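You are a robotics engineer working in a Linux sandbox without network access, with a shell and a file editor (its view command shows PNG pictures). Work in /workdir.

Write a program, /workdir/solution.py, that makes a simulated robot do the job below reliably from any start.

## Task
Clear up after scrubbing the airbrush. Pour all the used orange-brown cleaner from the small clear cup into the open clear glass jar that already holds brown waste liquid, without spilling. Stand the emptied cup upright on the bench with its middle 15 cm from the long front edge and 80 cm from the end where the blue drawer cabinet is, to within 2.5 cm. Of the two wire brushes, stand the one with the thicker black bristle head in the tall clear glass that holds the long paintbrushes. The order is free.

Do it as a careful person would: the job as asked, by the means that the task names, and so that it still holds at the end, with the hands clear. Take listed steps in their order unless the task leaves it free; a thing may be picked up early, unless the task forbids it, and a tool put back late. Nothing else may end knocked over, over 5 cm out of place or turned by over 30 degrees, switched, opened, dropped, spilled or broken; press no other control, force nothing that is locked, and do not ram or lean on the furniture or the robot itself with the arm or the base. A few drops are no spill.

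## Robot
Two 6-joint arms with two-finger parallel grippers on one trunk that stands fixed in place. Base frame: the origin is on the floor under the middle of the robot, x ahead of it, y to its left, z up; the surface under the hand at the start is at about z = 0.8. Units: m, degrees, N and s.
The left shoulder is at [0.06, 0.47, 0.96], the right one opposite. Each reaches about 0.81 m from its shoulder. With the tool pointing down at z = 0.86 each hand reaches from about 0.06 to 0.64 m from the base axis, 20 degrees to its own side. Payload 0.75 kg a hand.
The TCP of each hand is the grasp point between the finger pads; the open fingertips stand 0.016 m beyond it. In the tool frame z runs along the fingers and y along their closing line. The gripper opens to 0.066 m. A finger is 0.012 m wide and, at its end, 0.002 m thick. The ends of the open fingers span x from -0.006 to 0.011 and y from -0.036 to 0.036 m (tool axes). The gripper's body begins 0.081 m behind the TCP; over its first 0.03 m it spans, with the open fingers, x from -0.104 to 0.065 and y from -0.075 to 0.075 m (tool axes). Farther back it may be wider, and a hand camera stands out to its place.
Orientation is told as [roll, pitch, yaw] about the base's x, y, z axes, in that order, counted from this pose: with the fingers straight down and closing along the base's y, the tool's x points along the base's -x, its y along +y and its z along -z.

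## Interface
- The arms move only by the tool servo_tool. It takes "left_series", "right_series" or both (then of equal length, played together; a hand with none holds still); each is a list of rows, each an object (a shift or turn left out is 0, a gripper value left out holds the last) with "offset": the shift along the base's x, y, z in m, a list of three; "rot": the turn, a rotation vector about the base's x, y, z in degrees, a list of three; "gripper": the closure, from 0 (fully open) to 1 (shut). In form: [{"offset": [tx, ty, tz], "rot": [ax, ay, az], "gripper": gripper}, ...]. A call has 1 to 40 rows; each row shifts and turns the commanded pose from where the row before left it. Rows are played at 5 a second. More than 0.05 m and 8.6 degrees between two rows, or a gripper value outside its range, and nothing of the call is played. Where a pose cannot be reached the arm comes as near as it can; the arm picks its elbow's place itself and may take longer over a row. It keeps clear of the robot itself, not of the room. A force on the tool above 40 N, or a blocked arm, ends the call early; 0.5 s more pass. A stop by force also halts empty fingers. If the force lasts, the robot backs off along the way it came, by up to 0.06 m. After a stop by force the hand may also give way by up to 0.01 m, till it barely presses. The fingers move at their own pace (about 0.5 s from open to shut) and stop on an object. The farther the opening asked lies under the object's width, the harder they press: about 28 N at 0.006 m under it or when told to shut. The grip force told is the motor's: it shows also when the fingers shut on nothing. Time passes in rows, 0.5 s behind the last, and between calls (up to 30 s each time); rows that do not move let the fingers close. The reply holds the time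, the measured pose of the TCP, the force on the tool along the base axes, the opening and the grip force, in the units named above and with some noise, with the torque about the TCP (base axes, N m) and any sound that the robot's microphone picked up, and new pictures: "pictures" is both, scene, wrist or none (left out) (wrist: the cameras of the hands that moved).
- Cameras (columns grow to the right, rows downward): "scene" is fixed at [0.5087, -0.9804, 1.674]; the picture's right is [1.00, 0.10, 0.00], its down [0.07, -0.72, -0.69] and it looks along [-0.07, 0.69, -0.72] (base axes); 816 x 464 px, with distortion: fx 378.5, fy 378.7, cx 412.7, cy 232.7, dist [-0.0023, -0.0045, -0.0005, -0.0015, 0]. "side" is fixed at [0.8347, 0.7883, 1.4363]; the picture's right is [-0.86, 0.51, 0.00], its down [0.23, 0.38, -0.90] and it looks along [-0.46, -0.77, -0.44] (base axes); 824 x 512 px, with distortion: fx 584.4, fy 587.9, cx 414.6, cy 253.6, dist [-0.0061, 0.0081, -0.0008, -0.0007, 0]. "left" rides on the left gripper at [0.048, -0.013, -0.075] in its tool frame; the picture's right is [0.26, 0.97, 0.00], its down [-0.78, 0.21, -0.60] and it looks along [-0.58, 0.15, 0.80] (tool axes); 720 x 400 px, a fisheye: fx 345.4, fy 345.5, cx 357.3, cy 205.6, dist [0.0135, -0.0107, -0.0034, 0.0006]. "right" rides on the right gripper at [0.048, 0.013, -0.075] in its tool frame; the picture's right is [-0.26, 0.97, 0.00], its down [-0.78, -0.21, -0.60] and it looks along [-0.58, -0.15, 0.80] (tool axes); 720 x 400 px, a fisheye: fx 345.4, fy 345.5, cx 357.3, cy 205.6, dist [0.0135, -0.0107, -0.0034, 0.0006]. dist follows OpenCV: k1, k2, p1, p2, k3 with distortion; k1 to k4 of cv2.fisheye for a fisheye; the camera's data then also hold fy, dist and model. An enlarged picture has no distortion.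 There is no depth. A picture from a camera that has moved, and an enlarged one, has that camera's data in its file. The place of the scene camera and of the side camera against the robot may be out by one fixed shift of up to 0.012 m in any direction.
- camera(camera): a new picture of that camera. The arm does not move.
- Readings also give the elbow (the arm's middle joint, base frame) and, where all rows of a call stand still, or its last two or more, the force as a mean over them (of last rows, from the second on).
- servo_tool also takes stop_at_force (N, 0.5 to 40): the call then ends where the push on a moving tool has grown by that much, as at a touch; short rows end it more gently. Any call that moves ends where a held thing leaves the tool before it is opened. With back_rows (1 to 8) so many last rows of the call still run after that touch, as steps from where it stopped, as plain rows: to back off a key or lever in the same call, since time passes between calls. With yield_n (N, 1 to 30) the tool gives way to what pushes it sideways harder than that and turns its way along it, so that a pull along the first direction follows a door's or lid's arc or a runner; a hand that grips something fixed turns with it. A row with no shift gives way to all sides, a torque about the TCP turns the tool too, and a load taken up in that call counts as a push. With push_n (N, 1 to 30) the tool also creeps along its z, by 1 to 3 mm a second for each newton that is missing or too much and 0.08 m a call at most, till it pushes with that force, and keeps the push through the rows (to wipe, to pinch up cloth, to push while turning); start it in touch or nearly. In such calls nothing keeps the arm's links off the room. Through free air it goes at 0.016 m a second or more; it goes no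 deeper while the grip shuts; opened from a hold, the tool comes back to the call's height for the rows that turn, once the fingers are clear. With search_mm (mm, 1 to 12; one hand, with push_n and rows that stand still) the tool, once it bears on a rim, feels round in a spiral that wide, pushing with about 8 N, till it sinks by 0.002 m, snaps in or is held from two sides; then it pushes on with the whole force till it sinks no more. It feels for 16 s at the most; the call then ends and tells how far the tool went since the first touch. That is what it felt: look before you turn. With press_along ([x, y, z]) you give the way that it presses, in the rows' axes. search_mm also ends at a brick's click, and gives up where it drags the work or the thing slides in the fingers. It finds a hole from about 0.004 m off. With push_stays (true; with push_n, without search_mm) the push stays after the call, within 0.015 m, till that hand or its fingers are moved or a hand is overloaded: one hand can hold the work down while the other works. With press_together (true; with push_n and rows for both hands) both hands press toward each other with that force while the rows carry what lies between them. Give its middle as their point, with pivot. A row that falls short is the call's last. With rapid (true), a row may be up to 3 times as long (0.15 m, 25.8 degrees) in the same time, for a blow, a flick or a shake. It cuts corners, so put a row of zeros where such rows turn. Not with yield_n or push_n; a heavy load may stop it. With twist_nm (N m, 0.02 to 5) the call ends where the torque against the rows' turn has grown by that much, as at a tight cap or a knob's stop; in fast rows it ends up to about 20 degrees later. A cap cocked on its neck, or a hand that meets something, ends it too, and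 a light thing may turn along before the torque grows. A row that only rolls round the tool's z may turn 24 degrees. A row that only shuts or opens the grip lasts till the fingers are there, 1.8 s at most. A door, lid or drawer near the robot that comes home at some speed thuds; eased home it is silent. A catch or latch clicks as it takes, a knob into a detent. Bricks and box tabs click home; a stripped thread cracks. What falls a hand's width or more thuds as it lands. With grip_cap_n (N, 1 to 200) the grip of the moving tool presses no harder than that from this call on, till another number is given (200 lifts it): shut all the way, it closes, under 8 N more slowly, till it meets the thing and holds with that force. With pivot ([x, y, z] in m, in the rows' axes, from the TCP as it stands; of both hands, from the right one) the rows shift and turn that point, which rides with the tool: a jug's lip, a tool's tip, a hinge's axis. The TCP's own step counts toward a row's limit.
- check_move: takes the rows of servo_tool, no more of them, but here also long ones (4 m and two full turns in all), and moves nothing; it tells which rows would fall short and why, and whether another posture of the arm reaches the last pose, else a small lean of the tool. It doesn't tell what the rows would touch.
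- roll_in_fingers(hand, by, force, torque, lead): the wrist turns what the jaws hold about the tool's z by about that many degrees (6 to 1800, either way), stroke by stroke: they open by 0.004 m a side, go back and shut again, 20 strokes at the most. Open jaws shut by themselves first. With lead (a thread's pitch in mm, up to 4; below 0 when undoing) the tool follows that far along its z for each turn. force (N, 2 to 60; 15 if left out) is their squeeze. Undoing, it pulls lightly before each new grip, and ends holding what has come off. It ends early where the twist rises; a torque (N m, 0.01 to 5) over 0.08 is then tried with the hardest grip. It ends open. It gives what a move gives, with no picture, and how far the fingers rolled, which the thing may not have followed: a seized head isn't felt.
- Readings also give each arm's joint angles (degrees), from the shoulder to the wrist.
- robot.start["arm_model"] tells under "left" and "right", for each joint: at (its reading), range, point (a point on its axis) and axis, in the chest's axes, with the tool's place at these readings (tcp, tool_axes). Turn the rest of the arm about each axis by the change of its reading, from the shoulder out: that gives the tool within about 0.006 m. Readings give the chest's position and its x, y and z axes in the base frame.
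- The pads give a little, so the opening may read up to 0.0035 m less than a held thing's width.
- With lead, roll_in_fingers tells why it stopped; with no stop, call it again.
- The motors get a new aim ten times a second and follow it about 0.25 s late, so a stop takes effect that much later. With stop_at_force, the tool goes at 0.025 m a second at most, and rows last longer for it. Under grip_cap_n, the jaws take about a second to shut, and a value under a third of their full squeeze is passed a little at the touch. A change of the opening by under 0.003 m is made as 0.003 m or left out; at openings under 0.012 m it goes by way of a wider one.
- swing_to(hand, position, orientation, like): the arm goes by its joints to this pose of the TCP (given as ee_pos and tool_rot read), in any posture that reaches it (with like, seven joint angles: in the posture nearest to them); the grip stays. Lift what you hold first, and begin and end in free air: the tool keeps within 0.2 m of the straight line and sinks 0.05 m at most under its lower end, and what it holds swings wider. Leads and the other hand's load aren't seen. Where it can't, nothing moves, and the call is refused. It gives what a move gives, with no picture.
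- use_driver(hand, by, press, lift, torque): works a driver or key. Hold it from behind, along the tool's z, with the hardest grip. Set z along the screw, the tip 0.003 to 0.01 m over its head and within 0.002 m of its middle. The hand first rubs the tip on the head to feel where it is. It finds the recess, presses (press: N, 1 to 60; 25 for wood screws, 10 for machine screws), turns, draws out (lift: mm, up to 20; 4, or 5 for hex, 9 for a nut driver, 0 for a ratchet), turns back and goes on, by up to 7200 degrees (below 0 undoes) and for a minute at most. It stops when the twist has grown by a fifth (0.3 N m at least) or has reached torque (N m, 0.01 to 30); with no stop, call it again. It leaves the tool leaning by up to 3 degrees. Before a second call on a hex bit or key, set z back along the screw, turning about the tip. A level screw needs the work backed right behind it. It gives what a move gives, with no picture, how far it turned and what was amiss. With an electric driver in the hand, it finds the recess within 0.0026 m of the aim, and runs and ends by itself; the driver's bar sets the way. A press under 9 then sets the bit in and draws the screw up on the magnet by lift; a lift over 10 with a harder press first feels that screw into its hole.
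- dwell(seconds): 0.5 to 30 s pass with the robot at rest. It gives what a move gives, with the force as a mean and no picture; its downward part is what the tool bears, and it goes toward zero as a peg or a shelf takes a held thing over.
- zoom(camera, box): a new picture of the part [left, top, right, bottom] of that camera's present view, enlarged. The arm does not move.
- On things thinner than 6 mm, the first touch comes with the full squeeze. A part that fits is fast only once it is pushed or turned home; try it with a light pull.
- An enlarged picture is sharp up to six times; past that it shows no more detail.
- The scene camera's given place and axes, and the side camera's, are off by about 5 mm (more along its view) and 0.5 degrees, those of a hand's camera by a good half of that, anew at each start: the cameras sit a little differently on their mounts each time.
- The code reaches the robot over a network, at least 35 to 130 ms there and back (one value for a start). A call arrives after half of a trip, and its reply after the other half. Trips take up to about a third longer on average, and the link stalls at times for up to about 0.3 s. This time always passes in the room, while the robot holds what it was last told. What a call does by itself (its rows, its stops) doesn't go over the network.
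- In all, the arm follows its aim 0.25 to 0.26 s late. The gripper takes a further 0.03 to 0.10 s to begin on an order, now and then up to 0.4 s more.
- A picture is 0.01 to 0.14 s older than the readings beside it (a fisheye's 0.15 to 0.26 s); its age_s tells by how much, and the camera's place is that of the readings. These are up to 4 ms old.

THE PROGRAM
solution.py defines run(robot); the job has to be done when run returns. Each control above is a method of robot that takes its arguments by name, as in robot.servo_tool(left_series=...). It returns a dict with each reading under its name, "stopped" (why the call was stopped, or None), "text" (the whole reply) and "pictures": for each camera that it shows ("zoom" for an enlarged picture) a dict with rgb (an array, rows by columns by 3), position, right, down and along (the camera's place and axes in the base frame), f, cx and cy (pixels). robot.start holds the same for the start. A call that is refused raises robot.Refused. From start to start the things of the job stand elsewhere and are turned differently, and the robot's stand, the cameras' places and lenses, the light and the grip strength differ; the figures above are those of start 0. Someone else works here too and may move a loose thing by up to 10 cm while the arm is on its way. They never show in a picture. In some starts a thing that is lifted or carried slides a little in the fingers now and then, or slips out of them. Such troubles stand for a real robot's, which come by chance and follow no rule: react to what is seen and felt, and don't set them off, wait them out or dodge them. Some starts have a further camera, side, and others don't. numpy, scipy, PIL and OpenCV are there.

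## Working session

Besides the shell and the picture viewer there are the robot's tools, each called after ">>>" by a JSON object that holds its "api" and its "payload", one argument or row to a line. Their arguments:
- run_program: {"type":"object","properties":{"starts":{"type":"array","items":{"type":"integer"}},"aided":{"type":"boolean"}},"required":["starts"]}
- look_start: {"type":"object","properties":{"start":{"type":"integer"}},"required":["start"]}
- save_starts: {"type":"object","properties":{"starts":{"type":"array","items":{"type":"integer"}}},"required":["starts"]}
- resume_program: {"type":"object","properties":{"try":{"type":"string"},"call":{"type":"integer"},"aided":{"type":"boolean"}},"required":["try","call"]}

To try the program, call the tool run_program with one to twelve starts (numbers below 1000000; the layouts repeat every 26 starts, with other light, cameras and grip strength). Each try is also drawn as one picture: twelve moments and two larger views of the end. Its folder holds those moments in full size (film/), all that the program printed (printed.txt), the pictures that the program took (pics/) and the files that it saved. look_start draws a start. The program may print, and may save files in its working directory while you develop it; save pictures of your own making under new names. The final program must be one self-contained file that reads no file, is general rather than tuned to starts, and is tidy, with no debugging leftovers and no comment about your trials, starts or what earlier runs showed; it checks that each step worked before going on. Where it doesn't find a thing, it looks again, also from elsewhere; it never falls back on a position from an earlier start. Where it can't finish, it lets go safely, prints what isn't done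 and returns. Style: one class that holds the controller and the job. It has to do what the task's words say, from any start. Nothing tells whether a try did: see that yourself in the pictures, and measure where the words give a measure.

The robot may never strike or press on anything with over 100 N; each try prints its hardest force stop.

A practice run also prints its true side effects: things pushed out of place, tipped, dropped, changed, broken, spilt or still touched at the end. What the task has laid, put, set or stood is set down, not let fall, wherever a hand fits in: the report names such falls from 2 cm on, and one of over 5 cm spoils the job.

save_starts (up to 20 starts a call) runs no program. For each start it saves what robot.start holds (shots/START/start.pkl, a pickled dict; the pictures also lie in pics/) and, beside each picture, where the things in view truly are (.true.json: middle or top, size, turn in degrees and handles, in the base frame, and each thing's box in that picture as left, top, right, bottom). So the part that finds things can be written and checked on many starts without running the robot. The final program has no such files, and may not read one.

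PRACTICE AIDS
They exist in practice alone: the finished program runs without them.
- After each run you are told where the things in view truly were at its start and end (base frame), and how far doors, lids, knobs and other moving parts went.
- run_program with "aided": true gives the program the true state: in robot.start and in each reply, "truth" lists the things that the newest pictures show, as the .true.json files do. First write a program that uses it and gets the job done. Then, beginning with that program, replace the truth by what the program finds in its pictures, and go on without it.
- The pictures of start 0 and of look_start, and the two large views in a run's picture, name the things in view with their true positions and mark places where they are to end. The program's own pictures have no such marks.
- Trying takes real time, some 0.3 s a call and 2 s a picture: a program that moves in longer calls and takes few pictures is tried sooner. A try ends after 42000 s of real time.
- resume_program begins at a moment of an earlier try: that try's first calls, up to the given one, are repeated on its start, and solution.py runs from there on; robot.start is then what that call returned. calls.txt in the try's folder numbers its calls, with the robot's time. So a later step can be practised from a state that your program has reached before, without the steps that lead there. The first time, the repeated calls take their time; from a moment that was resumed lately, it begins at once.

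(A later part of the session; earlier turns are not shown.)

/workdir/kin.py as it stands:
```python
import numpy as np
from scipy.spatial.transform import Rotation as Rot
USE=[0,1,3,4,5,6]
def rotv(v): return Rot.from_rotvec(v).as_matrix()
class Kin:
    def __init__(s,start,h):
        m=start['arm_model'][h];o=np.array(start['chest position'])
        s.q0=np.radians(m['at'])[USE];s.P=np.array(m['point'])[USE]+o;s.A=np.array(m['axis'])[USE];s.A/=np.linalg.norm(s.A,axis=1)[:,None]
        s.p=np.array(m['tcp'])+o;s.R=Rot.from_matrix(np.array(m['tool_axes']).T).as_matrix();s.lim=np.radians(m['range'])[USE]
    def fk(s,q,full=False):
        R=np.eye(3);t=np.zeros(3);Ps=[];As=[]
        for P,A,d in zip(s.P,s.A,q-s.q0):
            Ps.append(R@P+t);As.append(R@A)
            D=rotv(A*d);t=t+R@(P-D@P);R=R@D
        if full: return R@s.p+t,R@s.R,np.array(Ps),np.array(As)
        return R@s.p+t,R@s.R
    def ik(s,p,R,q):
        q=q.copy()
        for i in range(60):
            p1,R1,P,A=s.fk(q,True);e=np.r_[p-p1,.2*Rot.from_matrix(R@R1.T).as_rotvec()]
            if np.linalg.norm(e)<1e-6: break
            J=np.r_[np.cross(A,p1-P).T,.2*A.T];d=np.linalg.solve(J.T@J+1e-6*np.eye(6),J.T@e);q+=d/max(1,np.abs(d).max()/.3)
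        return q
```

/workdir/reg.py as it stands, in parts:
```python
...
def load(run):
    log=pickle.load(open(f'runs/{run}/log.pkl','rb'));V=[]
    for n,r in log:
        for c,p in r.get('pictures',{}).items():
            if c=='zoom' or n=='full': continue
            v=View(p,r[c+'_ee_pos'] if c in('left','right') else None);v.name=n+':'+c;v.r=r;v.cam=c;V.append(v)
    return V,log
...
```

```bash
cd /workdir && cat dev0.py exp4.py fake.py t6.py t7.py
```

```text
import pickle, time, sys, traceback
np.set_printoptions(precision=4, suppress=True, linewidth=200)
LOG = open('log.txt', 'w')
def log(*a): print(*a, file=LOG, flush=True)
class Spy:
    def __init__(s, r): s.r = r; s.start = r.start; s.Refused = r.Refused; s.calls = [('start', {}, r.start)]; s.t = 0
    def __getattr__(s, n):
        def f(**k):
            r = getattr(s.r, n)(**k); s.calls.append((n, k, r)); s.t = r.get('time', s.t)
            if r.get('stopped'): log('   STOP call', len(s.calls) - 1, r['stopped'])
            for l in r['text'].split('\n'):
                if n in ('servo_tool', 'dwell') and not l.startswith(('left', 'right', 'chest', 'time', 'stopped')): log('   TEXT call', len(s.calls) - 1, l[:200])
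            return r
        return f
    def truth(s, name):
        for n, k, r in s.calls[::-1]:
            for x in r.get('truth') or []:
                if x['name'] == name: return x
def show(c, h, tag):
    p, R = c.pose(h); r = c.reading
    log(f'{tag} call {len(c.robot.calls)-1} t {r["time"]}', p, 'q', np.round(c.joints(h) / DEG), 'F', r[h + '_wrist_force'], 'w', r[h + '_width'], r[h + '_finger_force'])
def errs(c):
    for h in HANDS: log('  err', h, np.round(c.errors[h][:9] / DEG, 1), np.round(c.errors[h][9:] * 1e3, 1))
def run(robot):
    spy = Spy(robot); t = time.time()
    try: trial(Cleanup(spy), spy)
    except Exception: log(traceback.format_exc()); print(traceback.format_exc()[-400:])
    finally:
        log('real', time.time() - t, 'cpu', time.process_time()); pickle.dump(spy.calls, open('calls.pkl', 'wb'))
def trial(c, spy):
    c.survey(); errs(c); h = 'right'; arm = c.arms[h]
    for k, n in (('cup', 'small plastic cup'), ('jar', 'waste jar'), ('glass', 'tall glass')): c.places[k] = np.r_[spy.truth(n)['centre'][:2], BENCH]
    cube = lambda p, s: p + box((-s, s), (-s, s), (-s, s), 1)
    cup = c.places.pop('cup'); az = angle_about(Z, X, cup - arm.points[1]); tilt = 42 * DEG; R = aim(az, tilt); G = np.array([.002, 0, .003])
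    P = cup + .030 * Z - R @ G
    c.travel(h, c.solve(h, P - .04 * R[:, 2] + .05 * Z, R)); show(c, h, 'pre'); c.look(h); errs(c); c.close_ups([h], cube(cup + .016 * Z, .025))
    c.grip(h, .056)
    c.move(h, P - .015 * R[:, 2] + .02 * Z, R, .01, .002); show(c, h, 'near'); c.look(h); errs(c); c.close_ups([h], cube(cup + .016 * Z, .025))
    c.move(h, P, R, .006, .001); show(c, h, 'at'); log(P)
    c.close_ups([h, 'side'], cube(cup + .016 * Z, .03))
    c.grip(h, 0, 6); show(c, h, 'grip'); c.close_ups([h, 'side', 'scene'], cube(cup + .016 * Z, .03)); log(spy.truth('small plastic cup'))
    c.move(h, P + .05 * Z, R, .008); show(c, h, 'lift')
    c.move(h, P + .16 * Z - .05 * turn(Z, az)[:, 0], R, .015, .005); show(c, h, 'lift'); c.picture(h); c.close_ups([h, 'side'], cube(c.pose(h)[0] - .016 * Z, .03)); log(spy.truth('small plastic cup'))
    phi = np.arange(0, 121, 2.5) * DEG; psi = np.arange(-180, 180, 10)[:, None] * DEG
    Rc = turn(Z, psi) @ turn(Y, phi); Rt = aim(psi, tilt - phi)
    lip = c.places['jar'] + (.095 + np.interp(phi / DEG, [0, 40, 75], [.042, .031, .015]))[:, None] * Z - .006 * turn(Z, psi)[..., 0]
    Q = c.solve(h, lip - .019 * Rc[..., 0] - Rt @ G, Rt); sl = slack(arm, Q).min(-1); cl = c.clearance(h, Q[:, ::4], ['jar']).min(-1); jump = np.abs(np.diff(Q, axis=1)).max((1, 2))
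    log([(round(a / DEG), round(s / DEG), round(x, 2), round(j / DEG)) for a, s, x, j in zip(psi[:, 0].tolist(), sl.tolist(), cl.tolist(), jump.tolist()) if s > 0])
    k = np.argmax(np.minimum(sl, cl * 5) - jump); Q = Q[k]
    p0, R0 = c.pose(h, Q[0]); c.move(h, p0 + .03 * Z, R0, .015); show(c, h, 'over'); c.picture(h); c.move(h, p0, R0, .008, .002); show(c, h, 'over'); log(p0)
    for i in range(0, 48, 6):
        c.go(h, Q[i + 1:i + 7]); show(c, h, f'pour {phi[i+6]/DEG:.0f}'); log('  miss', c.pose(h)[0] - c.pose(h, Q[i + 6])[0]); c.picture(h); c.close_ups(['side'], cube(c.places['jar'] + .1 * Z, .05)); log(spy.truth('small plastic cup'))
    c.go(h, Q[::-2]); c.move(h, p0 + .04 * Z, R0); c.picture(h); c.close_ups([h], cube(c.pose(h)[0] - .016 * Z, .03))
    goal = np.array(spy.truth('front bench strip')['top']) + .01 * X
    Rt = aim(psi[:, 0], tilt); Q = c.solve(h, goal + .03 * Z - Rt @ G, Rt); k = np.argmax(np.minimum(slack(arm, Q), 8 * c.clearance(h, Q, ['bench'])))
    p, R = c.pose(h, Q[k]); c.travel(h, c.solve(h, p + .1 * Z, R)); c.move(h, p + .015 * Z, R, .015, .003); show(c, h, 'above')
    c.follow(h, c.line(h, p - .005 * Z, R, .002), stop_at_force=3); show(c, h, 'down'); log(p)
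    c.grip(h, .056); c.move(h, p + .08 * Z, R); c.picture(h); c.close_ups([h, 'side', 'scene'], cube(goal + .016 * Z, .03)); log(spy.truth('small plastic cup'))
    c.places['cup'] = goal
    head = np.array(spy.truth('big cleaning brush')['centre']) + .04 * X; head[2] = BENCH
    R = aim(np.pi, 0, -15 * DEG); P = head + .001 * Z - R @ FINGERTIP
    c.travel(h, c.solve(h, P + .06 * Z, R)); c.grip(h, .02); c.look(h); errs(c); c.move(h, P + .012 * Z, R, .01, .002)
    c.follow(h, c.line(h, P - .005 * Z, R, .002), stop_at_force=3); show(c, h, 'touch'); log(P)
    c.grip(h, 0, 10); show(c, h, 'grip'); c.close_ups([h, 'side'], cube(head, .03)); c.move(h, P + .08 * Z, R); show(c, h, 'lift'); c.picture(h); log(spy.truth('big cleaning brush'))
    arm.load = FINGERTIP + np.linspace(0, -.09, 6)[:, None] * X
    g = c.places['glass']; side = (spy.truth('tall glass')['yaw'] + 75) * DEG; T = g - .008 * turn(Z, side)[:, 0] + .165 * Z
    Rt = aim(psi[:, 0], -80 * DEG); Q = c.solve(h, T - Rt @ FINGERTIP, Rt); Q2 = c.solve(h, T + .11 * Z - Rt @ FINGERTIP, Rt)
    sc = np.minimum(np.minimum(slack(arm, Q), slack(arm, Q2)), .1) + .02 * (Rt[..., 2] @ turn(Z, side)[:, 0]); k = np.argmax(sc); log(sc, k)
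    c.move(h, P + .15 * Z - .05 * Y, R); c.travel(h, c.raised(h, Q2[k])); c.travel(h, c.solve(h, T + .2 * Z - .03 * Y - Rt[k] @ FINGERTIP, Rt[k])); c.move(h, *c.pose(h, Q2[k]), .01, .002); c.close_ups(['side'], cube(T, .1)); log(spy.truth('big cleaning brush'))
    c.move(h, *c.pose(h, Q[k]), .006, .002); c.close_ups(['side'], cube(T, .1)); log(spy.truth('big cleaning brush'))
    c.grip(h, .02); c.close_ups(['side'], cube(T - .07 * Z, .1)); log(spy.truth('big cleaning brush')); c.move(h, *c.pose(h, Q2[k]))
import pickle,glob,numpy as np
from types import SimpleNamespace
exec(''.join(open(f).read() for f in sorted(glob.glob('/workdir/src/*.py'))))
np.set_printoptions(precision=4, suppress=True, linewidth=200)
def shot(s): return Cleanup(SimpleNamespace(start=pickle.load(open(f'/workdir/shots/{s}/start.pkl','rb'))))
from reg import *
from mont import mont
def rings(V,prof,x0,x1,y0,y1,res):
    G=grid(x0,x1,y0,y1,res);out=[]
    for r,z in prof:
        G[...,2]=.8+z;n=int(r/res)+3;a,b=np.mgrid[-n:n+1,-n:n+1];w=np.exp(-.5*((np.hypot(a,b)-r/res)/.6)**2);w/=w.sum();th=np.arctan2(a,b)
        S=0;N=0
        for v in V:
            im,ok,co=v.ortho(G,res);ok&=v.pos[2]>.85+z
            if v.hand: ok&=cv2.dilate(cv2.erode((im.max(-1)<85).astype(np.uint8),np.ones((7,7))),np.ones((11,11)))==0
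            L=cv2.GaussianBlur(np.log(im.astype(np.float32)+12),(0,0),.6)
            L=np.stack([L.mean(-1),3*(L[...,0]-L[...,1]),2*(L[...,1]-L[...,2])],-1)
            gx,gy=cv2.Sobel(L,cv2.CV_32F,1,0)/8,cv2.Sobel(L,cv2.CV_32F,0,1)/8
            xx,yy,xy=(gx*gx).sum(-1),(gy*gy).sum(-1),(gx*gy).sum(-1);k=ok/(xx+yy+.02**2)
            S=S+cv2.filter2D((xx-yy)*k,-1,w*np.cos(2*th))+cv2.filter2D(2*xy*k,-1,w*np.sin(2*th));N=N+cv2.filter2D(ok.astype(np.float32),-1,w)
        out.append(S/(N+1))
    return G,np.array(out)
P={'small plastic cup':[(.014,.001),(.0162,.0175),(.0195,.0315)],'waste jar':[(.0355,.003),(.0345,.014),(.0355,.077),(.03,.094)],'tall glass':[(.03,.002),(.03,.149)]}
ims=[];sl=[]
for run in ('004_start4','004_start7','004_start13'):
    V,log=load(run);E=pickle.load(open(f'runs/{run}/e.pkl','rb'))
    for v,e in zip(V,E): v.set(e)
    tr={t['name']:t for t in log[0][1]['truth']}
    W=[v for v in V if v.name.split(':')[0] in('start','p1','p2','p3','p4','l0','l1','l2')]
    for n,p in P.items():
        t=time.time();G,S=rings(W,p,.2,.8,-.6,.45,.002);T=S.mean(0);ims.append(np.clip(T*600,0,255).astype(np.uint8));o=''
        for k in range(3):
            i=np.unravel_index(T.argmax(),T.shape);o+=f' | {((G[i][:2]-tr[n]["centre"][:2])*1e3).round()} {T[i]:.2f} {S[:,i[0],i[1]].round(2)}';T[np.linalg.norm(G-G[i],axis=-1)<.03]=0
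        print(run[4:],n[:5],o,round(time.time()-t,1))
    c=tr['tall glass']['centre'];e={v.cam:v.e for v in V if not v.hand}
    for n,q in log:
        if n=='tall glass': v=View(q['pictures']['zoom']);v.set(e[q['cam']]);W.append(v)
    for z in (.83,.88,.926,.96,.99,1.02):
        G=grid(c[0]-.06,c[0]+.06,c[1]-.06,c[1]+.06,.0005)[:240,:240];G[...,2]=z;A=[]
        for v in W:
            im,ok,_=v.ortho(G,.0005);A.append(np.where(ok[...,None],im,np.nan))
        im=np.nanmean(A,0)[...,::-1].astype(np.uint8).copy();cv2.circle(im,(120,120),60,(0,255,0),1);sl.append(cv2.convertScaleAbs(im,alpha=1.5))
mont(sl,'v/a.png',6)
from geo import *
import pickle,json,sys
from kin import Kin
rng=np.random.default_rng(0);H=hand(.012).astype(np.float32);H=H[(H[:,2]>-.095)]
def slack(arm,q):
    lo=arm.limits[:,0]+5*DEG;hi=arm.limits[:,1]-4*DEG;lo[2]=18*DEG;lo[4]=14*DEG
    return np.minimum(q-lo,hi-q).min(-1)
for s in range(0,26,2):
    st=pickle.load(open(f'shots/{s}/start.pkl','rb'));g=[t for t in json.load(open(f'shots/{s}/pics/000_scene.true.json'))['things'] if t['name']=='tall glass'][0]
    c=np.r_[g['centre'][:2],.95];az=(g['yaw']+np.array([18,49,97,134]))*DEG;o=f'{s:2} {g["centre"][:2]} side {(g["yaw"]+255)%360-180:5.0f}'
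    if s==0:
        A=arm_of(st,'left');K=Kin(st,'left');q=np.array([.5,.3,1,.7,.8,-1]);print(inverse(A,*K.fk(q))-q)
    def clear(P):
        r=np.hypot(P[...,0],P[...,1]);z=P[...,2]
        d=np.where(z<0,.028-r,np.hypot(np.maximum(.028-r,0),z))
        zz=np.minimum(z,.089);rr=.024+.115*zz
        for a in az: d=np.minimum(d,np.sqrt((P[...,0]-rr*np.float32(np.cos(a)))**2+(P[...,1]-rr*np.float32(np.sin(a)))**2+(z-zz)**2)-.0045)
        return d.min(-1)
    for beta in (0,38):
      d=np.array([-np.sin(beta*DEG),0,np.cos(beta*DEG)]);B=np.array([.002,0,.013])+np.linspace(.02,.09,6)[:,None]*d;o+=f' |b{beta}'
      for h in('left','right'):
        A=arm_of(st,h);x=rng.uniform(-1,1,(6000,6))*[.9,.9,3.14,.02,.02,.02]+[0,0,0,0,0,-.005]
        for it in range(14):
            R=Rotation.from_rotvec(np.c_[x[:,:2],0*x[:,0]]).as_matrix()@aim(x[:,2],0);p=x[:,3:]-R@[.002,0,.013]
            sl=slack(A,inverse(A,p+c,R));k=np.argsort(-np.minimum(sl,0),kind='stable')[:500];x,R,p,sl=x[k],R[k],p[k],sl[k]
            Pb=p[:,None]+B@inv(R);cl=np.minimum(clear((p[:,None]+H@inv(R)).astype(np.float32))-.003,clear(Pb)-.002)
            cost=Pb[:,-1,2]+.137+5*np.maximum(-cl,0)+np.maximum(-sl,0);k=np.argsort(cost)[:25];b=k[0]
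            best=(cost[b],np.hypot(*x[b,:2])/DEG)
            x=np.r_[x[k],np.repeat(x[k],16,0)+rng.normal(size=(400,6))*np.array([.15,.15,.3,.004,.004,.005])*.88**it]
        o+=f' {h[0]} {best[0]*100:4.1f}cm t{best[1]:2.0f}'
    print(o,flush=True)
```

View /workdir/start0/pics/000_scene.png

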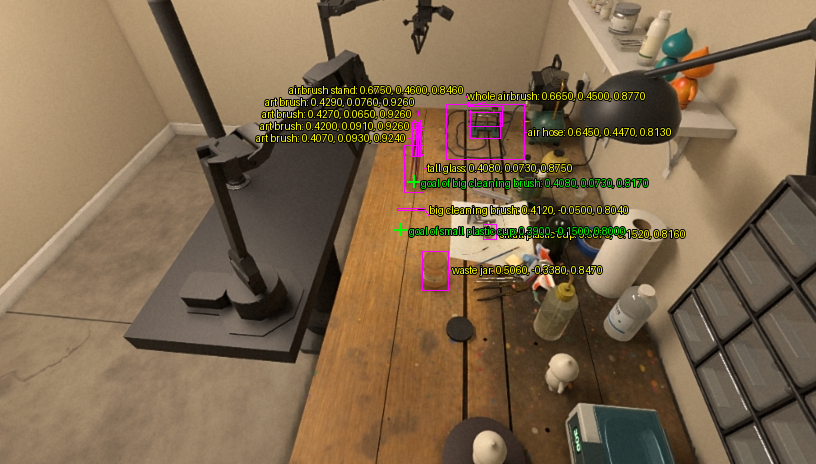

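View /workdir/start0/pics/000_side.png

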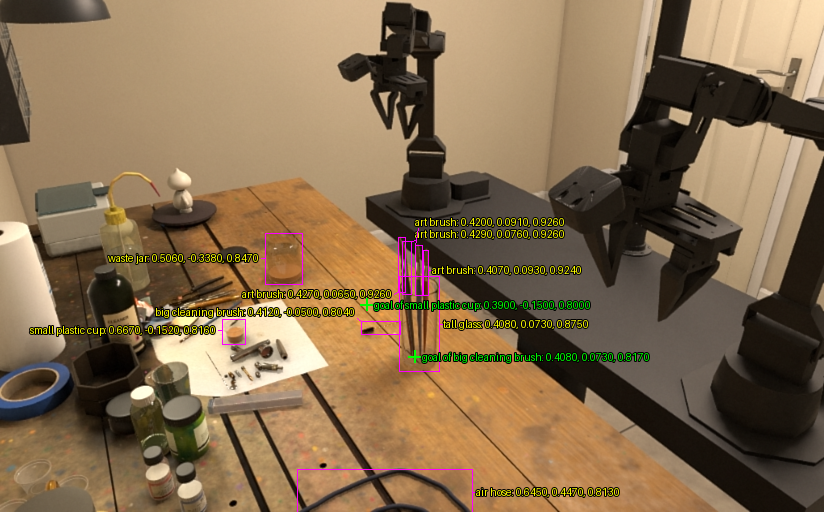

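```bash
cd /workdir && ls runs/006_start0 runs/006_start0/pics runs/006_start0/film && cat runs/006_start0/log.txt | cut -c1-260 | head -90; cat mont.py
```

```text
runs/006_start0:
calls.pkl
calls.txt
film
film.png
log.txt
pics
printed.txt
solution.py

runs/006_start0/film:
00_0s.png
01_18s.png
02_28s.png
03_45s.png
04_61s.png
05_86s.png
06_104s.png
07_118s.png
08_144s.png
09_171s.png
10_189s.png
11_218s.png

runs/006_start0/pics:
000_left.json
000_left.png
000_right.json
000_right.png
000_scene.json
000_scene.png
000_side.json
000_side.png
003_right.json
003_right.png
008_right.json
008_right.png
012_right.json
012_right.png
020_right.json
020_right.png
025_right.json
025_right.png
030_left.json
030_left.png
035_left.json
035_left.png
039_left.json
039_left.png
047_left.json
047_left.png
052_left.json
052_left.png
054_scene.json
054_scene.png
055_side.json
055_side.png
060_right.json
060_right.png
061_zoom.json
061_zoom.png
071_right.json
071_right.png
072_zoom.json
072_zoom.png
078_zoom.json
078_zoom.png
079_zoom.json
079_zoom.png
081_zoom.json
081_zoom.png
082_zoom.json
082_zoom.png
083_zoom.json
083_zoom.png
088_right.json
088_right.png
089_zoom.json
089_zoom.png
090_zoom.json
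090_zoom.png
094_right.json
094_right.png
099_right.json
099_right.png
100_zoom.json
100_zoom.png
102_right.json
102_right.png
103_zoom.json
103_zoom.png
105_right.json
105_right.png
106_zoom.json
106_zoom.png
108_right.json
108_right.png
109_zoom.json
109_zoom.png
112_right.json
112_right.png
113_zoom.json
113_zoom.png
115_right.json
115_right.png
116_zoom.json
116_zoom.png
118_right.json
118_right.png
119_zoom.json
119_zoom.png
121_right.json
121_right.png
122_zoom.json
122_zoom.png
128_right.json
128_right.png
129_zoom.json
129_zoom.png
139_right.json
139_right.png
140_zoom.json
140_zoom.png
141_zoom.json
141_zoom.png
149_right.json
149_right.png
160_zoom.json
160_zoom.png
161_zoom.json
161_zoom.png
163_right.json
163_right.png
172_zoom.json
172_zoom.png
178_zoom.json
178_zoom.png
180_zoom.json
180_zoom.png
  err right [ 0.9  0.4  0.  -2.5  0.8 -0.9  0.1 -0.4 -0.1] [-0.1  1.5 -0.8 -0.1  0.3 -0. ]
  err left [-0.9 -0.2  0.2  2.8  0.7 -1.8 -0.2 -0.2  0.1] [-0.4 -2.7  2.1  0.  -0.2 -0.2]
pre call 46 t 88.6 [ 0.641  -0.164   0.9022] q [28. 41. 68. -0. 29. -0.] F [-17.2, -8.6, 2.4] w 0.066 0.1
  err right [ 0.7  0.4 -0.3 -2.5  1.1 -1.   0.2 -0.4 -0.1] [-0.2  1.4  0.7 -0.1  0.8 -0. ]
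  err left [-0.9 -0.2  0.3  2.8  0.7 -1.7 -0.2 -0.2  0.1] [-0.4 -2.7  1.9  0.  -0.6 -0.2]
near call 55 t 98.4 [ 0.6567 -0.1556  0.8649] q [28. 47. 64.  1. 27. -1.] F [23.6, 11.6, -4.6] w 0.056 0.1
  err right [ 0.7  0.4 -0.3 -2.5  1.1 -1.1  0.2 -0.4 -0.1] [-0.2  1.4  1.  -0.1  0.9 -0. ]
  err left [-0.9 -0.2  0.3  2.8  0.7 -1.7 -0.2 -0.2  0.1] [-0.4 -2.7  1.7  0.  -0.7 -0.2]
at call 62 t 105.1 [ 0.6675 -0.1524  0.8335] q [28. 52. 60. -1. 26.  1.] F [16.5, 8.6, -3.7] w 0.056 0.0
[ 0.6665 -0.1522  0.8336]
grip call 65 t 109.2 [ 0.6666 -0.1528  0.8326] q [28. 52. 60. -0. 26. -0.] F [3.2, 2.4, -0.5] w 0.0354 4.1
{'name': 'small plastic cup', 'centre': [0.667, -0.152, 0.817], 'size': [0.039, 0.039, 0.032], 'yaw': -90.0, 'tilt': 1, 'foot_top_z': [0.801, 0.833]}
lift call 69 t 111.7 [ 0.6672 -0.1506  0.8764] q [28. 49. 57.  0. 32. -0.] F [-0.6, 1.5, -8.6] w 0.0354 4.2
lift call 71 t 115.2 [ 0.6206 -0.1751  0.9938] q [28. 31. 68.  0. 40.  0.] F [21.5, 9.7, 1.0] w 0.0353 3.9
{'name': 'small plastic cup', 'centre': [0.62, -0.174, 0.979], 'size': [0.039, 0.039, 0.032], 'yaw': -90.0, 'tilt': 1, 'foot_top_z': [0.963, 0.995]}
[(-110, 3, 0.0, 4), (-100, 12, 0.0, 3), (-90, 20, 0.0, 3), (-80, 24, 0.0, 3), (-70, 16, 0.0, 3), (-60, 7, 0.0, 3), (90, 5, 0.0, 3), (100, 14, 0.0, 3), (110, 23, 0.0, 3), (120, 23, 0.0, 3), (130, 14, 0.0, 3), (140, 5, 0.0, 3)]
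over call 76 t 121.1 [ 0.4947 -0.3122  0.9787] q [ 36.  28.  77. -41.  91. 111.] F [-14.5, -10.6, -3.2] w 0.0343 4.1
over call 79 t 124.1 [ 0.4976 -0.3153  0.9395] q [ 35.  30.  81. -40.  85. 115.] F [-8.7, -7.7, -0.6] w 0.0343 4.6
[ 0.4971 -0.3141  0.9406]
pour 15 call 80 t 126.0 [ 0.4971 -0.3157  0.9364] q [ 30.  27.  80. -27.  81. 107.] F [11.7, 7.3, -2.5] w 0.0343 4.0
  miss [-0.0005 -0.0001 -0.005 ]
{'name': 'small plastic cup', 'centre': [0.496, -0.307, 0.924], 'size': [0.039, 0.039, 0.032], 'yaw': 179.0, 'tilt': 17, 'foot_top_z': [0.902, 0.947]}
pour 30 call 83 t 128.2 [ 0.4992 -0.3173  0.9426] q [ 24.  23.  81. -12.  77.  98.] F [11.2, 5.9, -3.2] w 0.0343 4.0
  miss [0.0005 0.0009 0.001 ]
{'name': 'small plastic cup', 'centre': [0.498, -0.306, 0.933], 'size': [0.039, 0.039, 0.032], 'yaw': -179.0, 'tilt': 33, 'foot_top_z': [0.906, 0.96]}
pour 45 call 86 t 130.3 [ 0.5004 -0.3218  0.9417] q [17. 23. 81.  3. 76. 87.] F [-0.6, 0.7, -2.2] w 0.0343 4.2
  miss [ 0.0004 -0.      0.0017]
{'name': 'small plastic cup', 'centre': [0.499, -0.308, 0.935], 'size': [0.039, 0.039, 0.032], 'yaw': -175.0, 'tilt': 48, 'foot_top_z': [0.906, 0.965]}
pour 60 call 89 t 132.5 [ 0.5009 -0.3266  0.9393] q [10. 25. 80. 18. 78. 76.] F [-16.9, -2.7, -3.1] w 0.0343 4.9
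  miss [-0.0006 -0.0005  0.0037]
{'name': 'small plastic cup', 'centre': [0.499, -0.311, 0.937], 'size': [0.039, 0.039, 0.032], 'yaw': -171.0, 'tilt': 63, 'foot_top_z': [0.907, 0.967]}
pour 75 call 92 t 134.6 [ 0.5035 -0.3311  0.9303] q [ 4. 29. 80. 33. 83. 67.] F [-15.0, -0.4, -0.6] w 0.0343 4.0
  miss [ 0.0002 -0.0003  0.0005]
{'name': 'small plastic cup', 'centre': [0.501, -0.315, 0.932], 'size': [0.039, 0.039, 0.032], 'yaw': -165.0, 'tilt': 78, 'foot_top_z': [0.904, 0.96]}
pour 90 call 95 t 136.7 [ 0.5064 -0.337   0.93  ] q [-1. 34. 78. 44. 89. 60.] F [-12.5, 0.7, 0.3] w 0.0343 4.2
  miss [ 0.0013 -0.0013  0.0005]
{'name': 'small plastic cup', 'centre': [0.504, -0.322, 0.935], 'size': [0.039, 0.039, 0.032], 'yaw': -160.0, 'tilt': 93, 'foot_top_z': [0.909, 0.961]}
pour 105 call 98 t 138.9 [ 0.5071 -0.3415  0.9282] q [-5. 40. 76. 55. 98. 56.] F [-16.7, 2.8, 2.4] w 0.0343 4.8
  miss [ 0.0003 -0.0012  0.0003]
{'name': 'small plastic cup', 'centre': [0.506, -0.328, 0.938], 'size': [0.039, 0.039, 0.032], 'yaw': -153.0, 'tilt': 108, 'foot_top_z': [0.908, 0.967]}
pour 120 call 101 t 141.0 [ 0.5086 -0.3449  0.9258] q [ -7.  47.  74.  66. 105.  53.] F [-16.4, 3.4, 3.3] w 0.0343 4.1
  miss [ 0.0003 -0.0005  0.0006]
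{'name': 'small plastic cup', 'centre': [0.508, -0.334, 0.938], 'size': [0.039, 0.039, 0.032], 'yaw': -148.0, 'tilt': 123, 'foot_top_z': [0.908, 0.968]}
above call 113 t 156.2 [ 0.3896 -0.1495  0.8494] q [ 61.  28. 103. -54.  55. 116.] F [-5.9, -10.1, 0.9] w 0.0344 4.3
   STOP call 114 stopped in row 2 (right hand): the force on the tool changed by as much as was asked; the commanded pose now lies on the row's line, as far along as the tool got
down call 114 t 157.3 [ 0.3891 -0.1503  0.8471] q [ 61.  28. 103. -54.  55. 116.] F [-3.6, -5.8, -1.7] w 0.0344 3.9
[ 0.3895 -0.15    0.8336]
{'name': 'small plastic cup', 'centre': [0.388, -0.157, 0.816], 'size': [0.039, 0.039, 0.032], 'yaw': -128.0, 'tilt': 0, 'foot_top_z': [0.8, 0.832]}
  err right [ 0.6  0.3 -0.1 -2.5  0.9 -1.1  0.1 -0.4 -0.1] [-0.2  1.5  0.6 -0.1  0.9  0.2]
  err left [-0.9 -0.2  0.3  2.8  0.7 -1.7 -0.2 -0.2  0.1] [-0.4 -2.7  1.8  0.  -0.8 -0.2]
   STOP call 133 stopped in row 2 (right hand): the force on the tool changed by as much as was asked; the commanded pose now lies on the row's line, as far along as the tool got
touch call 133 t 186.3 [ 0.448  -0.0545  0.8266] q [  43.   45.   67.   13.   58. -143.] F [-5.8, -6.7, -1.3] w 0.0204 0.0
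[ 0.45   -0.0541  0.8165]
grip call 134 t 189.4 [ 0.4478 -0.0538  0.8272] q [  43.   45.   67.   13.   58. -143.] F [-5.9, -4.6, -0.4] w 0.0 1.8
lift call 137 t 191.2 [ 0.4536 -0.051   0.9007] q [  43.   41.   60.   12.   69. -140.] F [-0.9, 0.5, -6.9] w 0.0 1.5
{'name': 'big cleaning brush', 'centre': [0.412, -0.05, 0.804], 'size': [0.009, 0.008, 0.098], 'yaw': -90.0, 'tilt': 90, 'foot_top_z': [0.8, 0.808]}
[ 0.1163  0.118   0.1191  0.1196  0.1196  0.0681 -0.018   0.1159  0.1137  0.111   0.108   0.1048  0.1014 -0.347  -0.3504 -0.3536 -0.3565 -0.3591 -0.3613 -0.4098 -0.5441 -0.6759 -0.8058 -0.9344
 -0.9992 -0.8684 -0.7367 -0.6034 -0.4683 -0.3497 -0.3463 -0.3429 -0.3395 -0.3363 -0.3334 -0.3308] 3
{'name': 'big cleaning brush', 'centre': [0.412, -0.05, 0.804], 'size': [0.009, 0.008, 0.098], 'yaw': -90.0, 'tilt': 90, 'foot_top_z': [0.8, 0.808]}
{'name': 'big cleaning brush', 'centre': [0.412, -0.05, 0.804], 'size': [0.009, 0.008, 0.098], 'yaw': -90.0, 'tilt': 90, 'foot_top_z': [0.8, 0.808]}
{'name': 'big cleaning brush', 'centre': [0.412, -0.05, 0.804], 'size': [0.009, 0.008, 0.098], 'yaw': -90.0, 'tilt': 90, 'foot_top_z': [0.8, 0.808]}
real 325.92371678352356 cpu 22.265914993
import sys,cv2,numpy as np
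def mont(files,out,cols=2,w=None):
    ims=[cv2.imread(f) if isinstance(f,str) else f for f in files]
    if w: ims=[cv2.resize(i,(w,int(i.shape[0]*w/i.shape[1])),interpolation=cv2.INTER_AREA if w<i.shape[1] else cv2.INTER_CUBIC) for i in ims]
    H=max(i.shape[0] for i in ims);W=max(i.shape[1] for i in ims)
    rows=(len(ims)+cols-1)//cols
    M=np.zeros((rows*H,cols*W,3),np.uint8)
    for k,i in enumerate(ims):
        if i.ndim==2: i=cv2.cvtColor(i,cv2.COLOR_GRAY2BGR)
        r,c=divmod(k,cols);M[r*H:r*H+i.shape[0],c*W:c*W+i.shape[1]]=i
        if isinstance(files[k],str): cv2.putText(M,files[k][-28:],(c*W+3,r*H+12),0,0.4,(0,255,255),1)
    cv2.imwrite(out,M)
if __name__=='__main__':
    mont(sys.argv[4:],sys.argv[1],int(sys.argv[2]),int(sys.argv[3]) or None)
```

```bash
cd /workdir/runs/006_start0/pics && python3 /workdir/mont.py /workdir/v/a.png 3 660 003_right.png 008_right.png 012_right.png 020_right.png 025_right.png 030_left.png 035_left.png 039_left.png 047_left.png 052_left.png 054_scene.png 060_right.png && python3 /workdir/mont.py /workdir/v/b.png 5 390 061_zoom.png 072_zoom.png 078_zoom.png 079_zoom.png 081_zoom.png 082_zoom.png 083_zoom.png 089_zoom.png 090_zoom.png 129_zoom.png 140_zoom.png 141_zoom.png 160_zoom.png 161_zoom.png 172_zoom.png
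```

```text
(no output)
```

View /workdir/v/a.png

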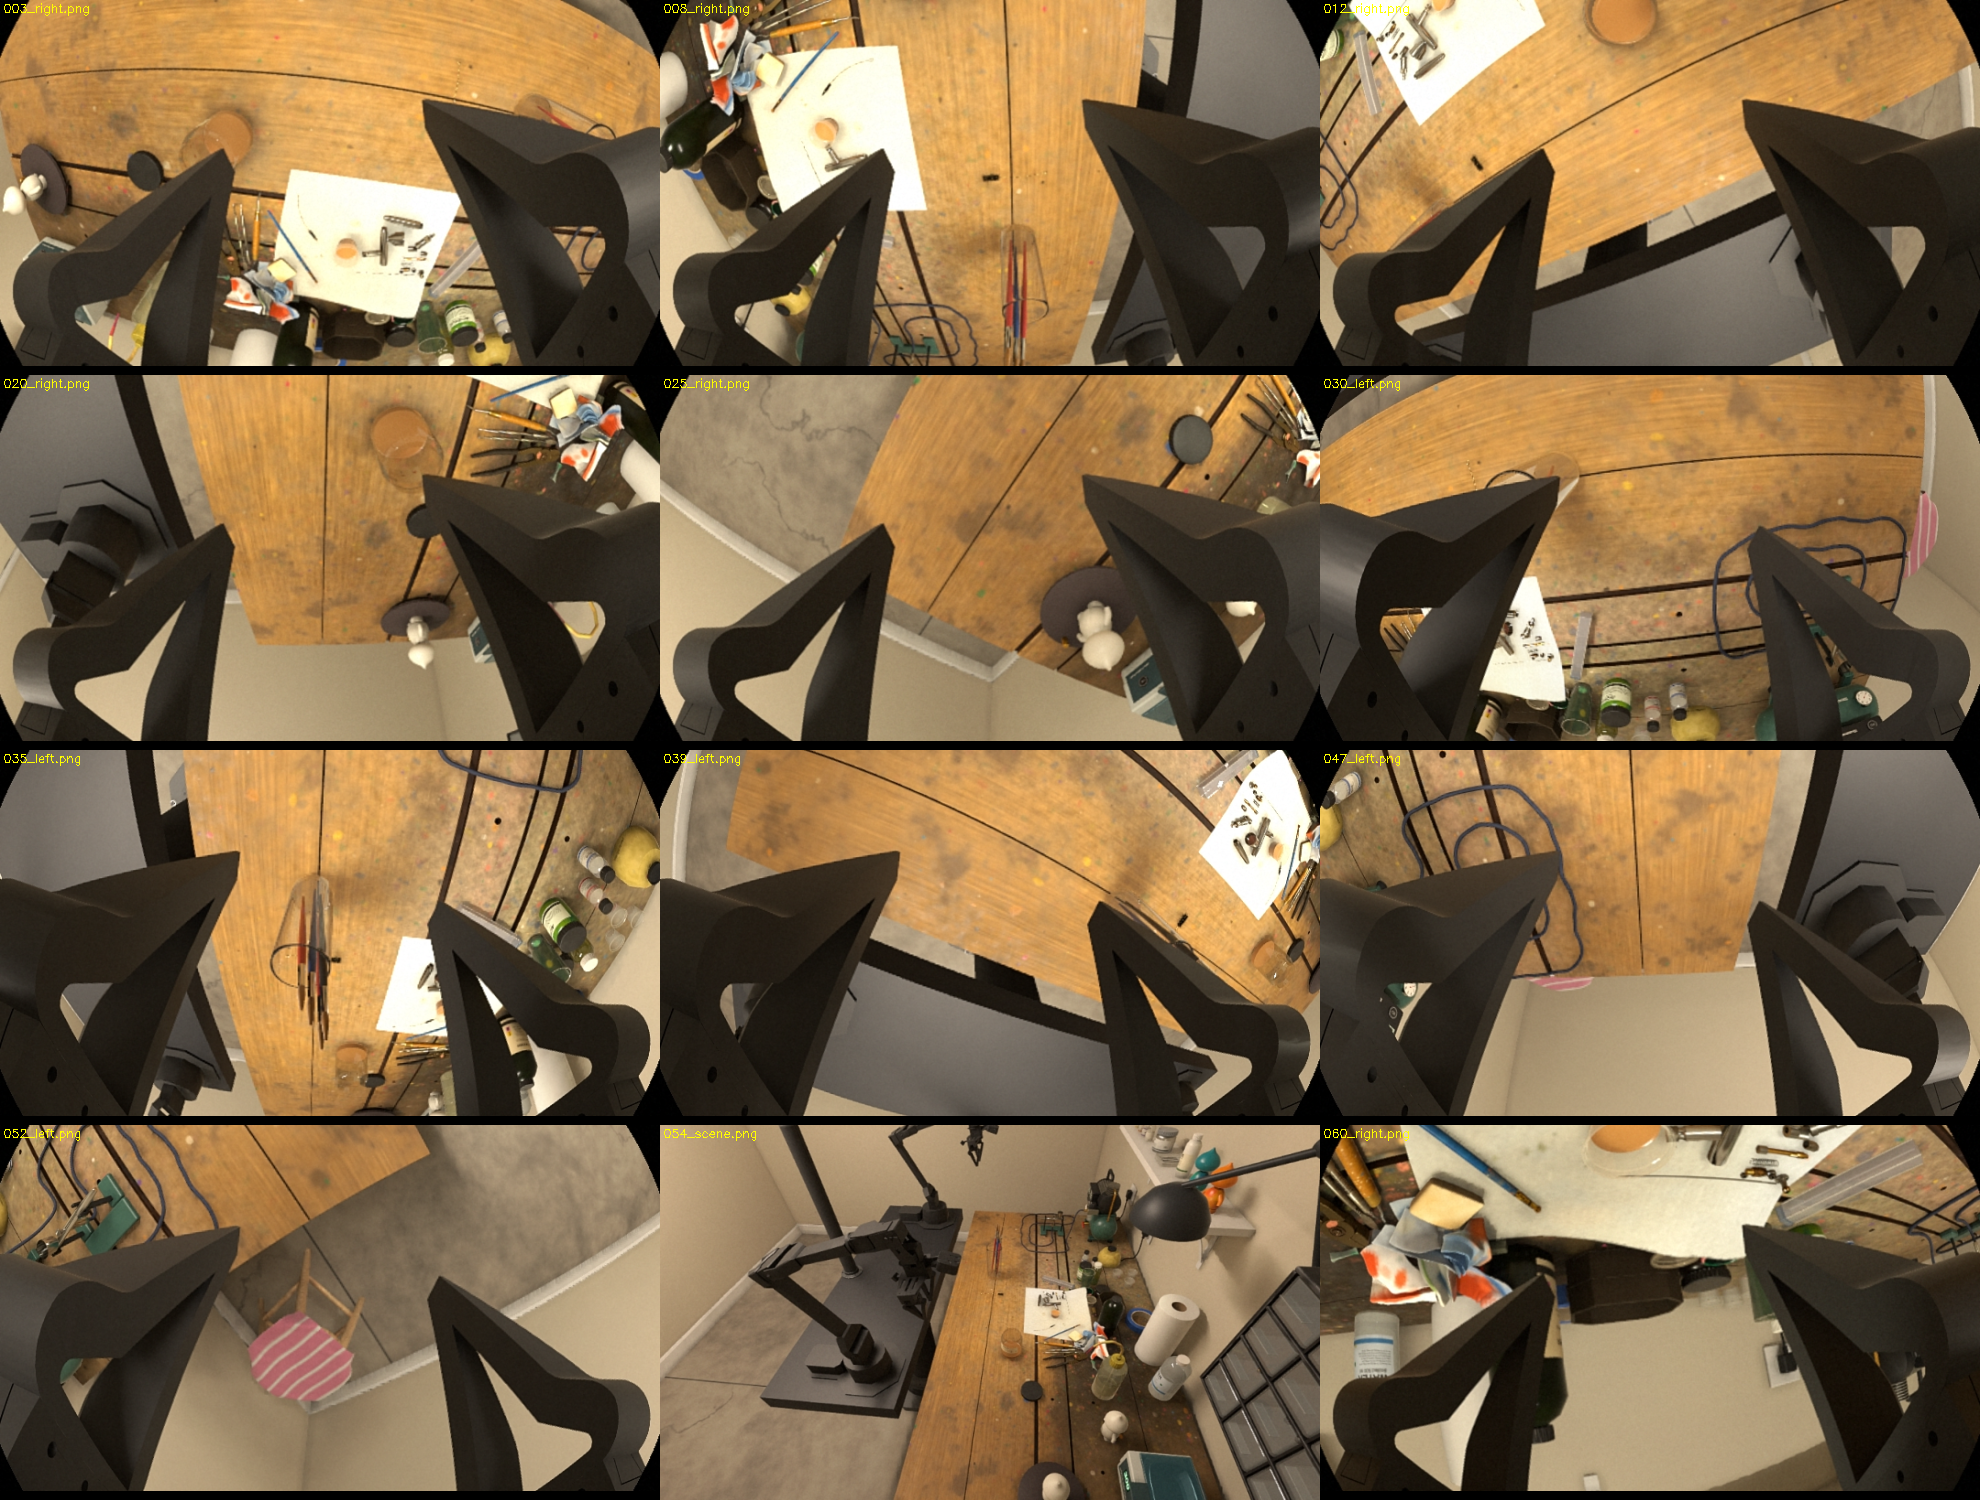

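View /workdir/v/b.png

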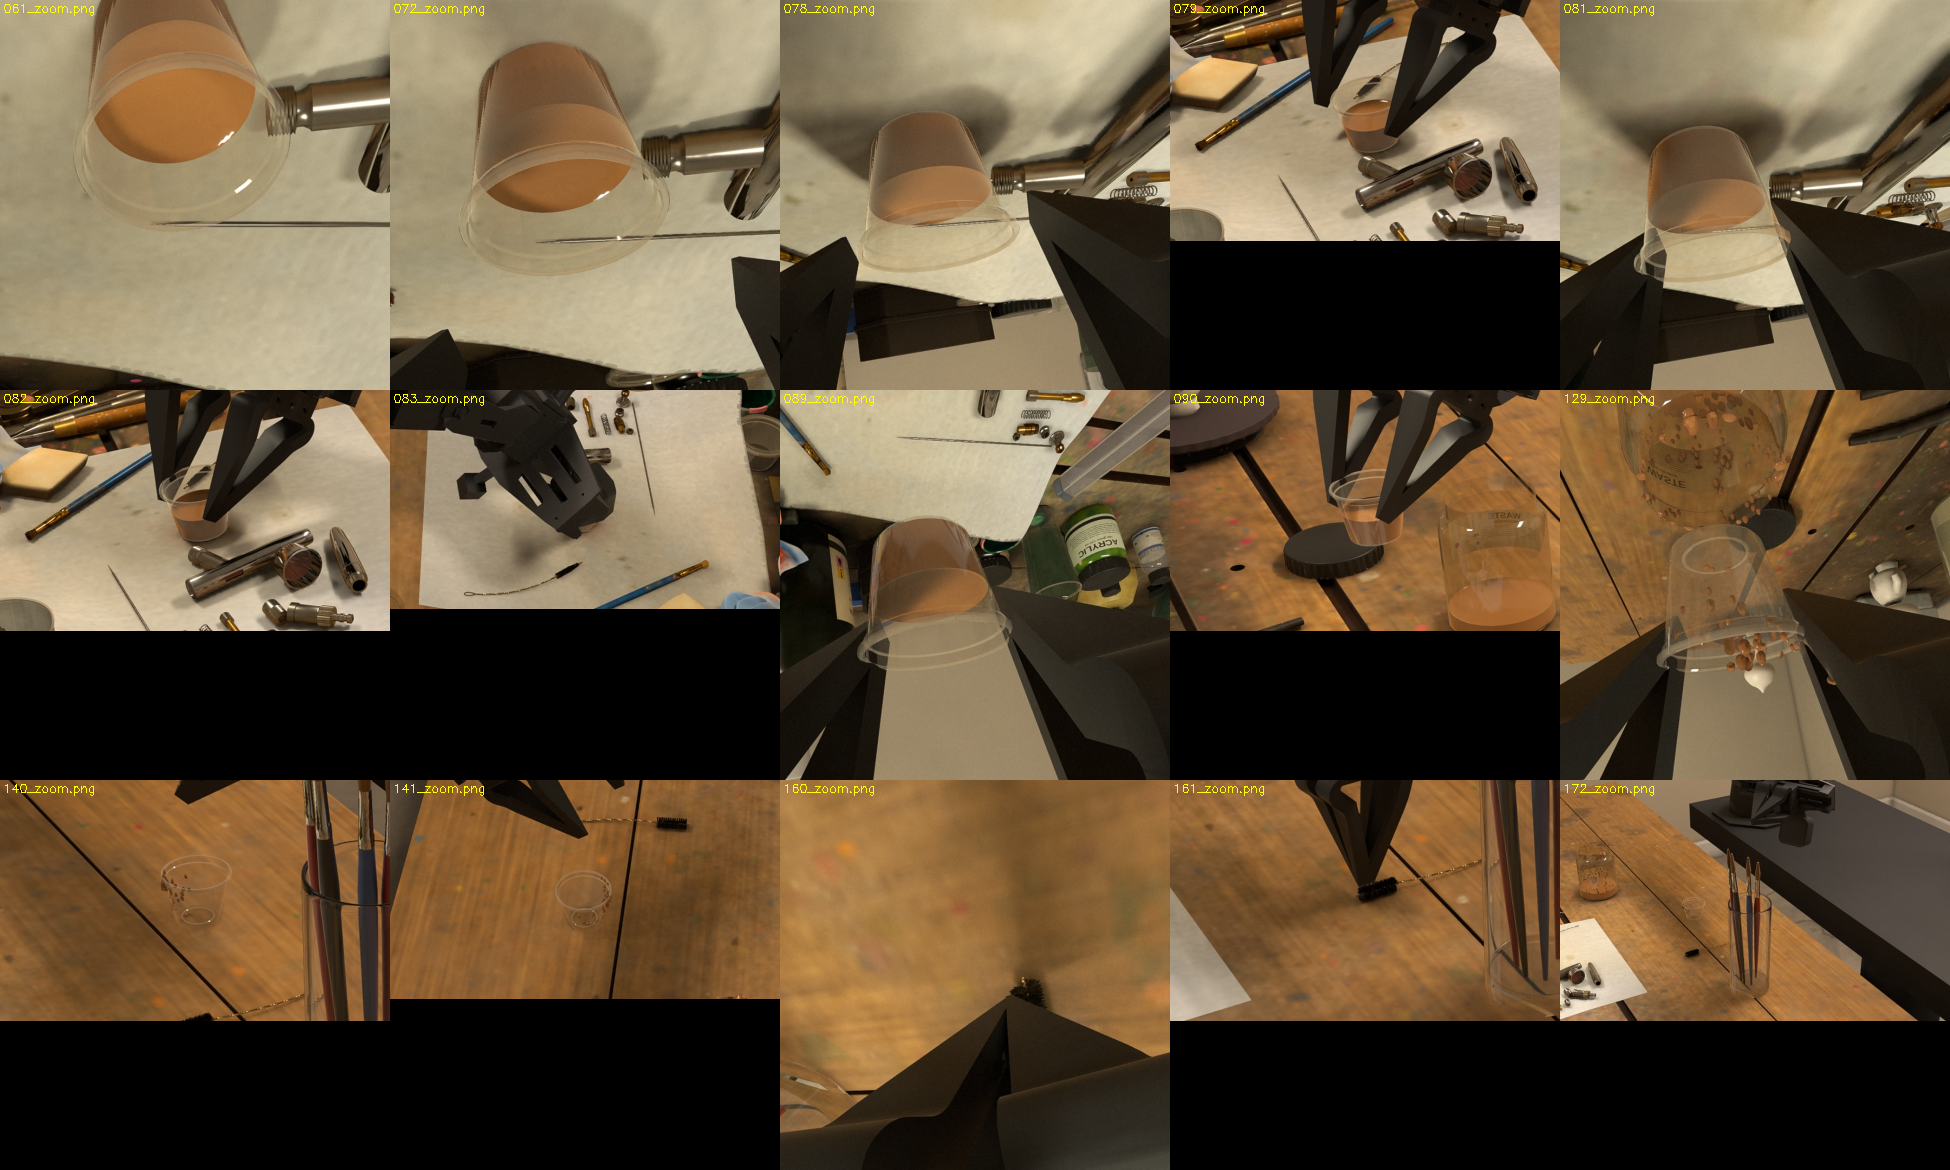

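```bash
cd /workdir/runs/006_start0/pics && python3 /workdir/mont.py /workdir/v/a.png 4 490 100_zoom.png 103_zoom.png 106_zoom.png 109_zoom.png 113_zoom.png 116_zoom.png 119_zoom.png 122_zoom.png 094_right.png 102_right.png 105_right.png 108_right.png 112_right.png 115_right.png 118_right.png 121_right.png; cat ../printed.txt | tail -5; cat /workdir/shots/0/pics/000_scene.true.json | python3 -c "
import json,sys
d=json.load(sys.stdin)
for k,v in d.items():
    if k!='things': print(k,str(v)[:600])
for t in d['things']: print({k:v for k,v in t.items() if k!='box'})
" | cut -c1-200
```

```text
time_s 0.0
{'name': 'small plastic cup', 'centre': [0.667, -0.152, 0.816], 'size': [0.039, 0.039, 0.032], 'yaw': -90.0, 'tilt': 1, 'foot_top_z': [0.8, 0.832]}
{'name': 'waste jar', 'centre': [0.506, -0.338, 0.847], 'size': [0.072, 0.072, 0.095], 'yaw': -18.0, 'tilt': 0, 'foot_top_z': [0.8, 0.895]}
{'name': 'front bench strip', 'top': [0.38, -0.15, 0.8], 'size': [1.1, 0.25], 'yaw': -90.0}
{'name': 'big cleaning brush', 'centre': [0.412, -0.05, 0.804], 'size': [0.009, 0.008, 0.098], 'yaw': -90.0, 'tilt': 90, 'foot_top_z': [0.8, 0.808]}
{'name': 'tall glass', 'centre': [0.408, 0.073, 0.875], 'size': [0.064, 0.062, 0.15], 'yaw': -41.0, 'tilt': 0, 'foot_top_z': [0.8, 0.95]}
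{'name': 'art brush', 'centre': [0.427, 0.065, 0.926], 'size': [0.225, 0.009, 0.01], 'yaw': -23.0, 'tilt': 84, 'foot_top_z': [0.814, 1.039]}
{'name': 'art brush', 'centre': [0.429, 0.076, 0.926], 'size': [0.225, 0.009, 0.01], 'yaw': 9.0, 'tilt': 87, 'foot_top_z': [0.814, 1.039]}
{'name': 'art brush', 'centre': [0.407, 0.093, 0.924], 'size': [0.225, 0.009, 0.01], 'yaw': 54.0, 'tilt': 95, 'foot_top_z': [0.813, 1.036]}
{'name': 'art brush', 'centre': [0.42, 0.091, 0.926], 'size': [0.225, 0.009, 0.01], 'yaw': 57.0, 'tilt': 90, 'foot_top_z': [0.814, 1.039]}
{'name': 'whole airbrush', 'centre': [0.665, 0.45, 0.877], 'size': [0.027, 0.145, 0.08], 'yaw': -90.0, 'tilt': 0, 'foot_top_z': [0.837, 0.918]}
{'name': 'air hose', 'centre': [0.645, 0.447, 0.813], 'corners': [[0.741, 0.285, 0.804], [0.798, 0.616, 0.803], [0.545, 0.614, 0.803], [0.556, 0.276, 0.803]], 'top_z': 0.959}
{'name': 'airbrush stand', 'centre': [0.675, 0.46, 0.846], 'size': [0.09, 0.12, 0.092], 'yaw': -90.0, 'tilt': 0, 'foot_top_z': [0.8, 0.892]}
```

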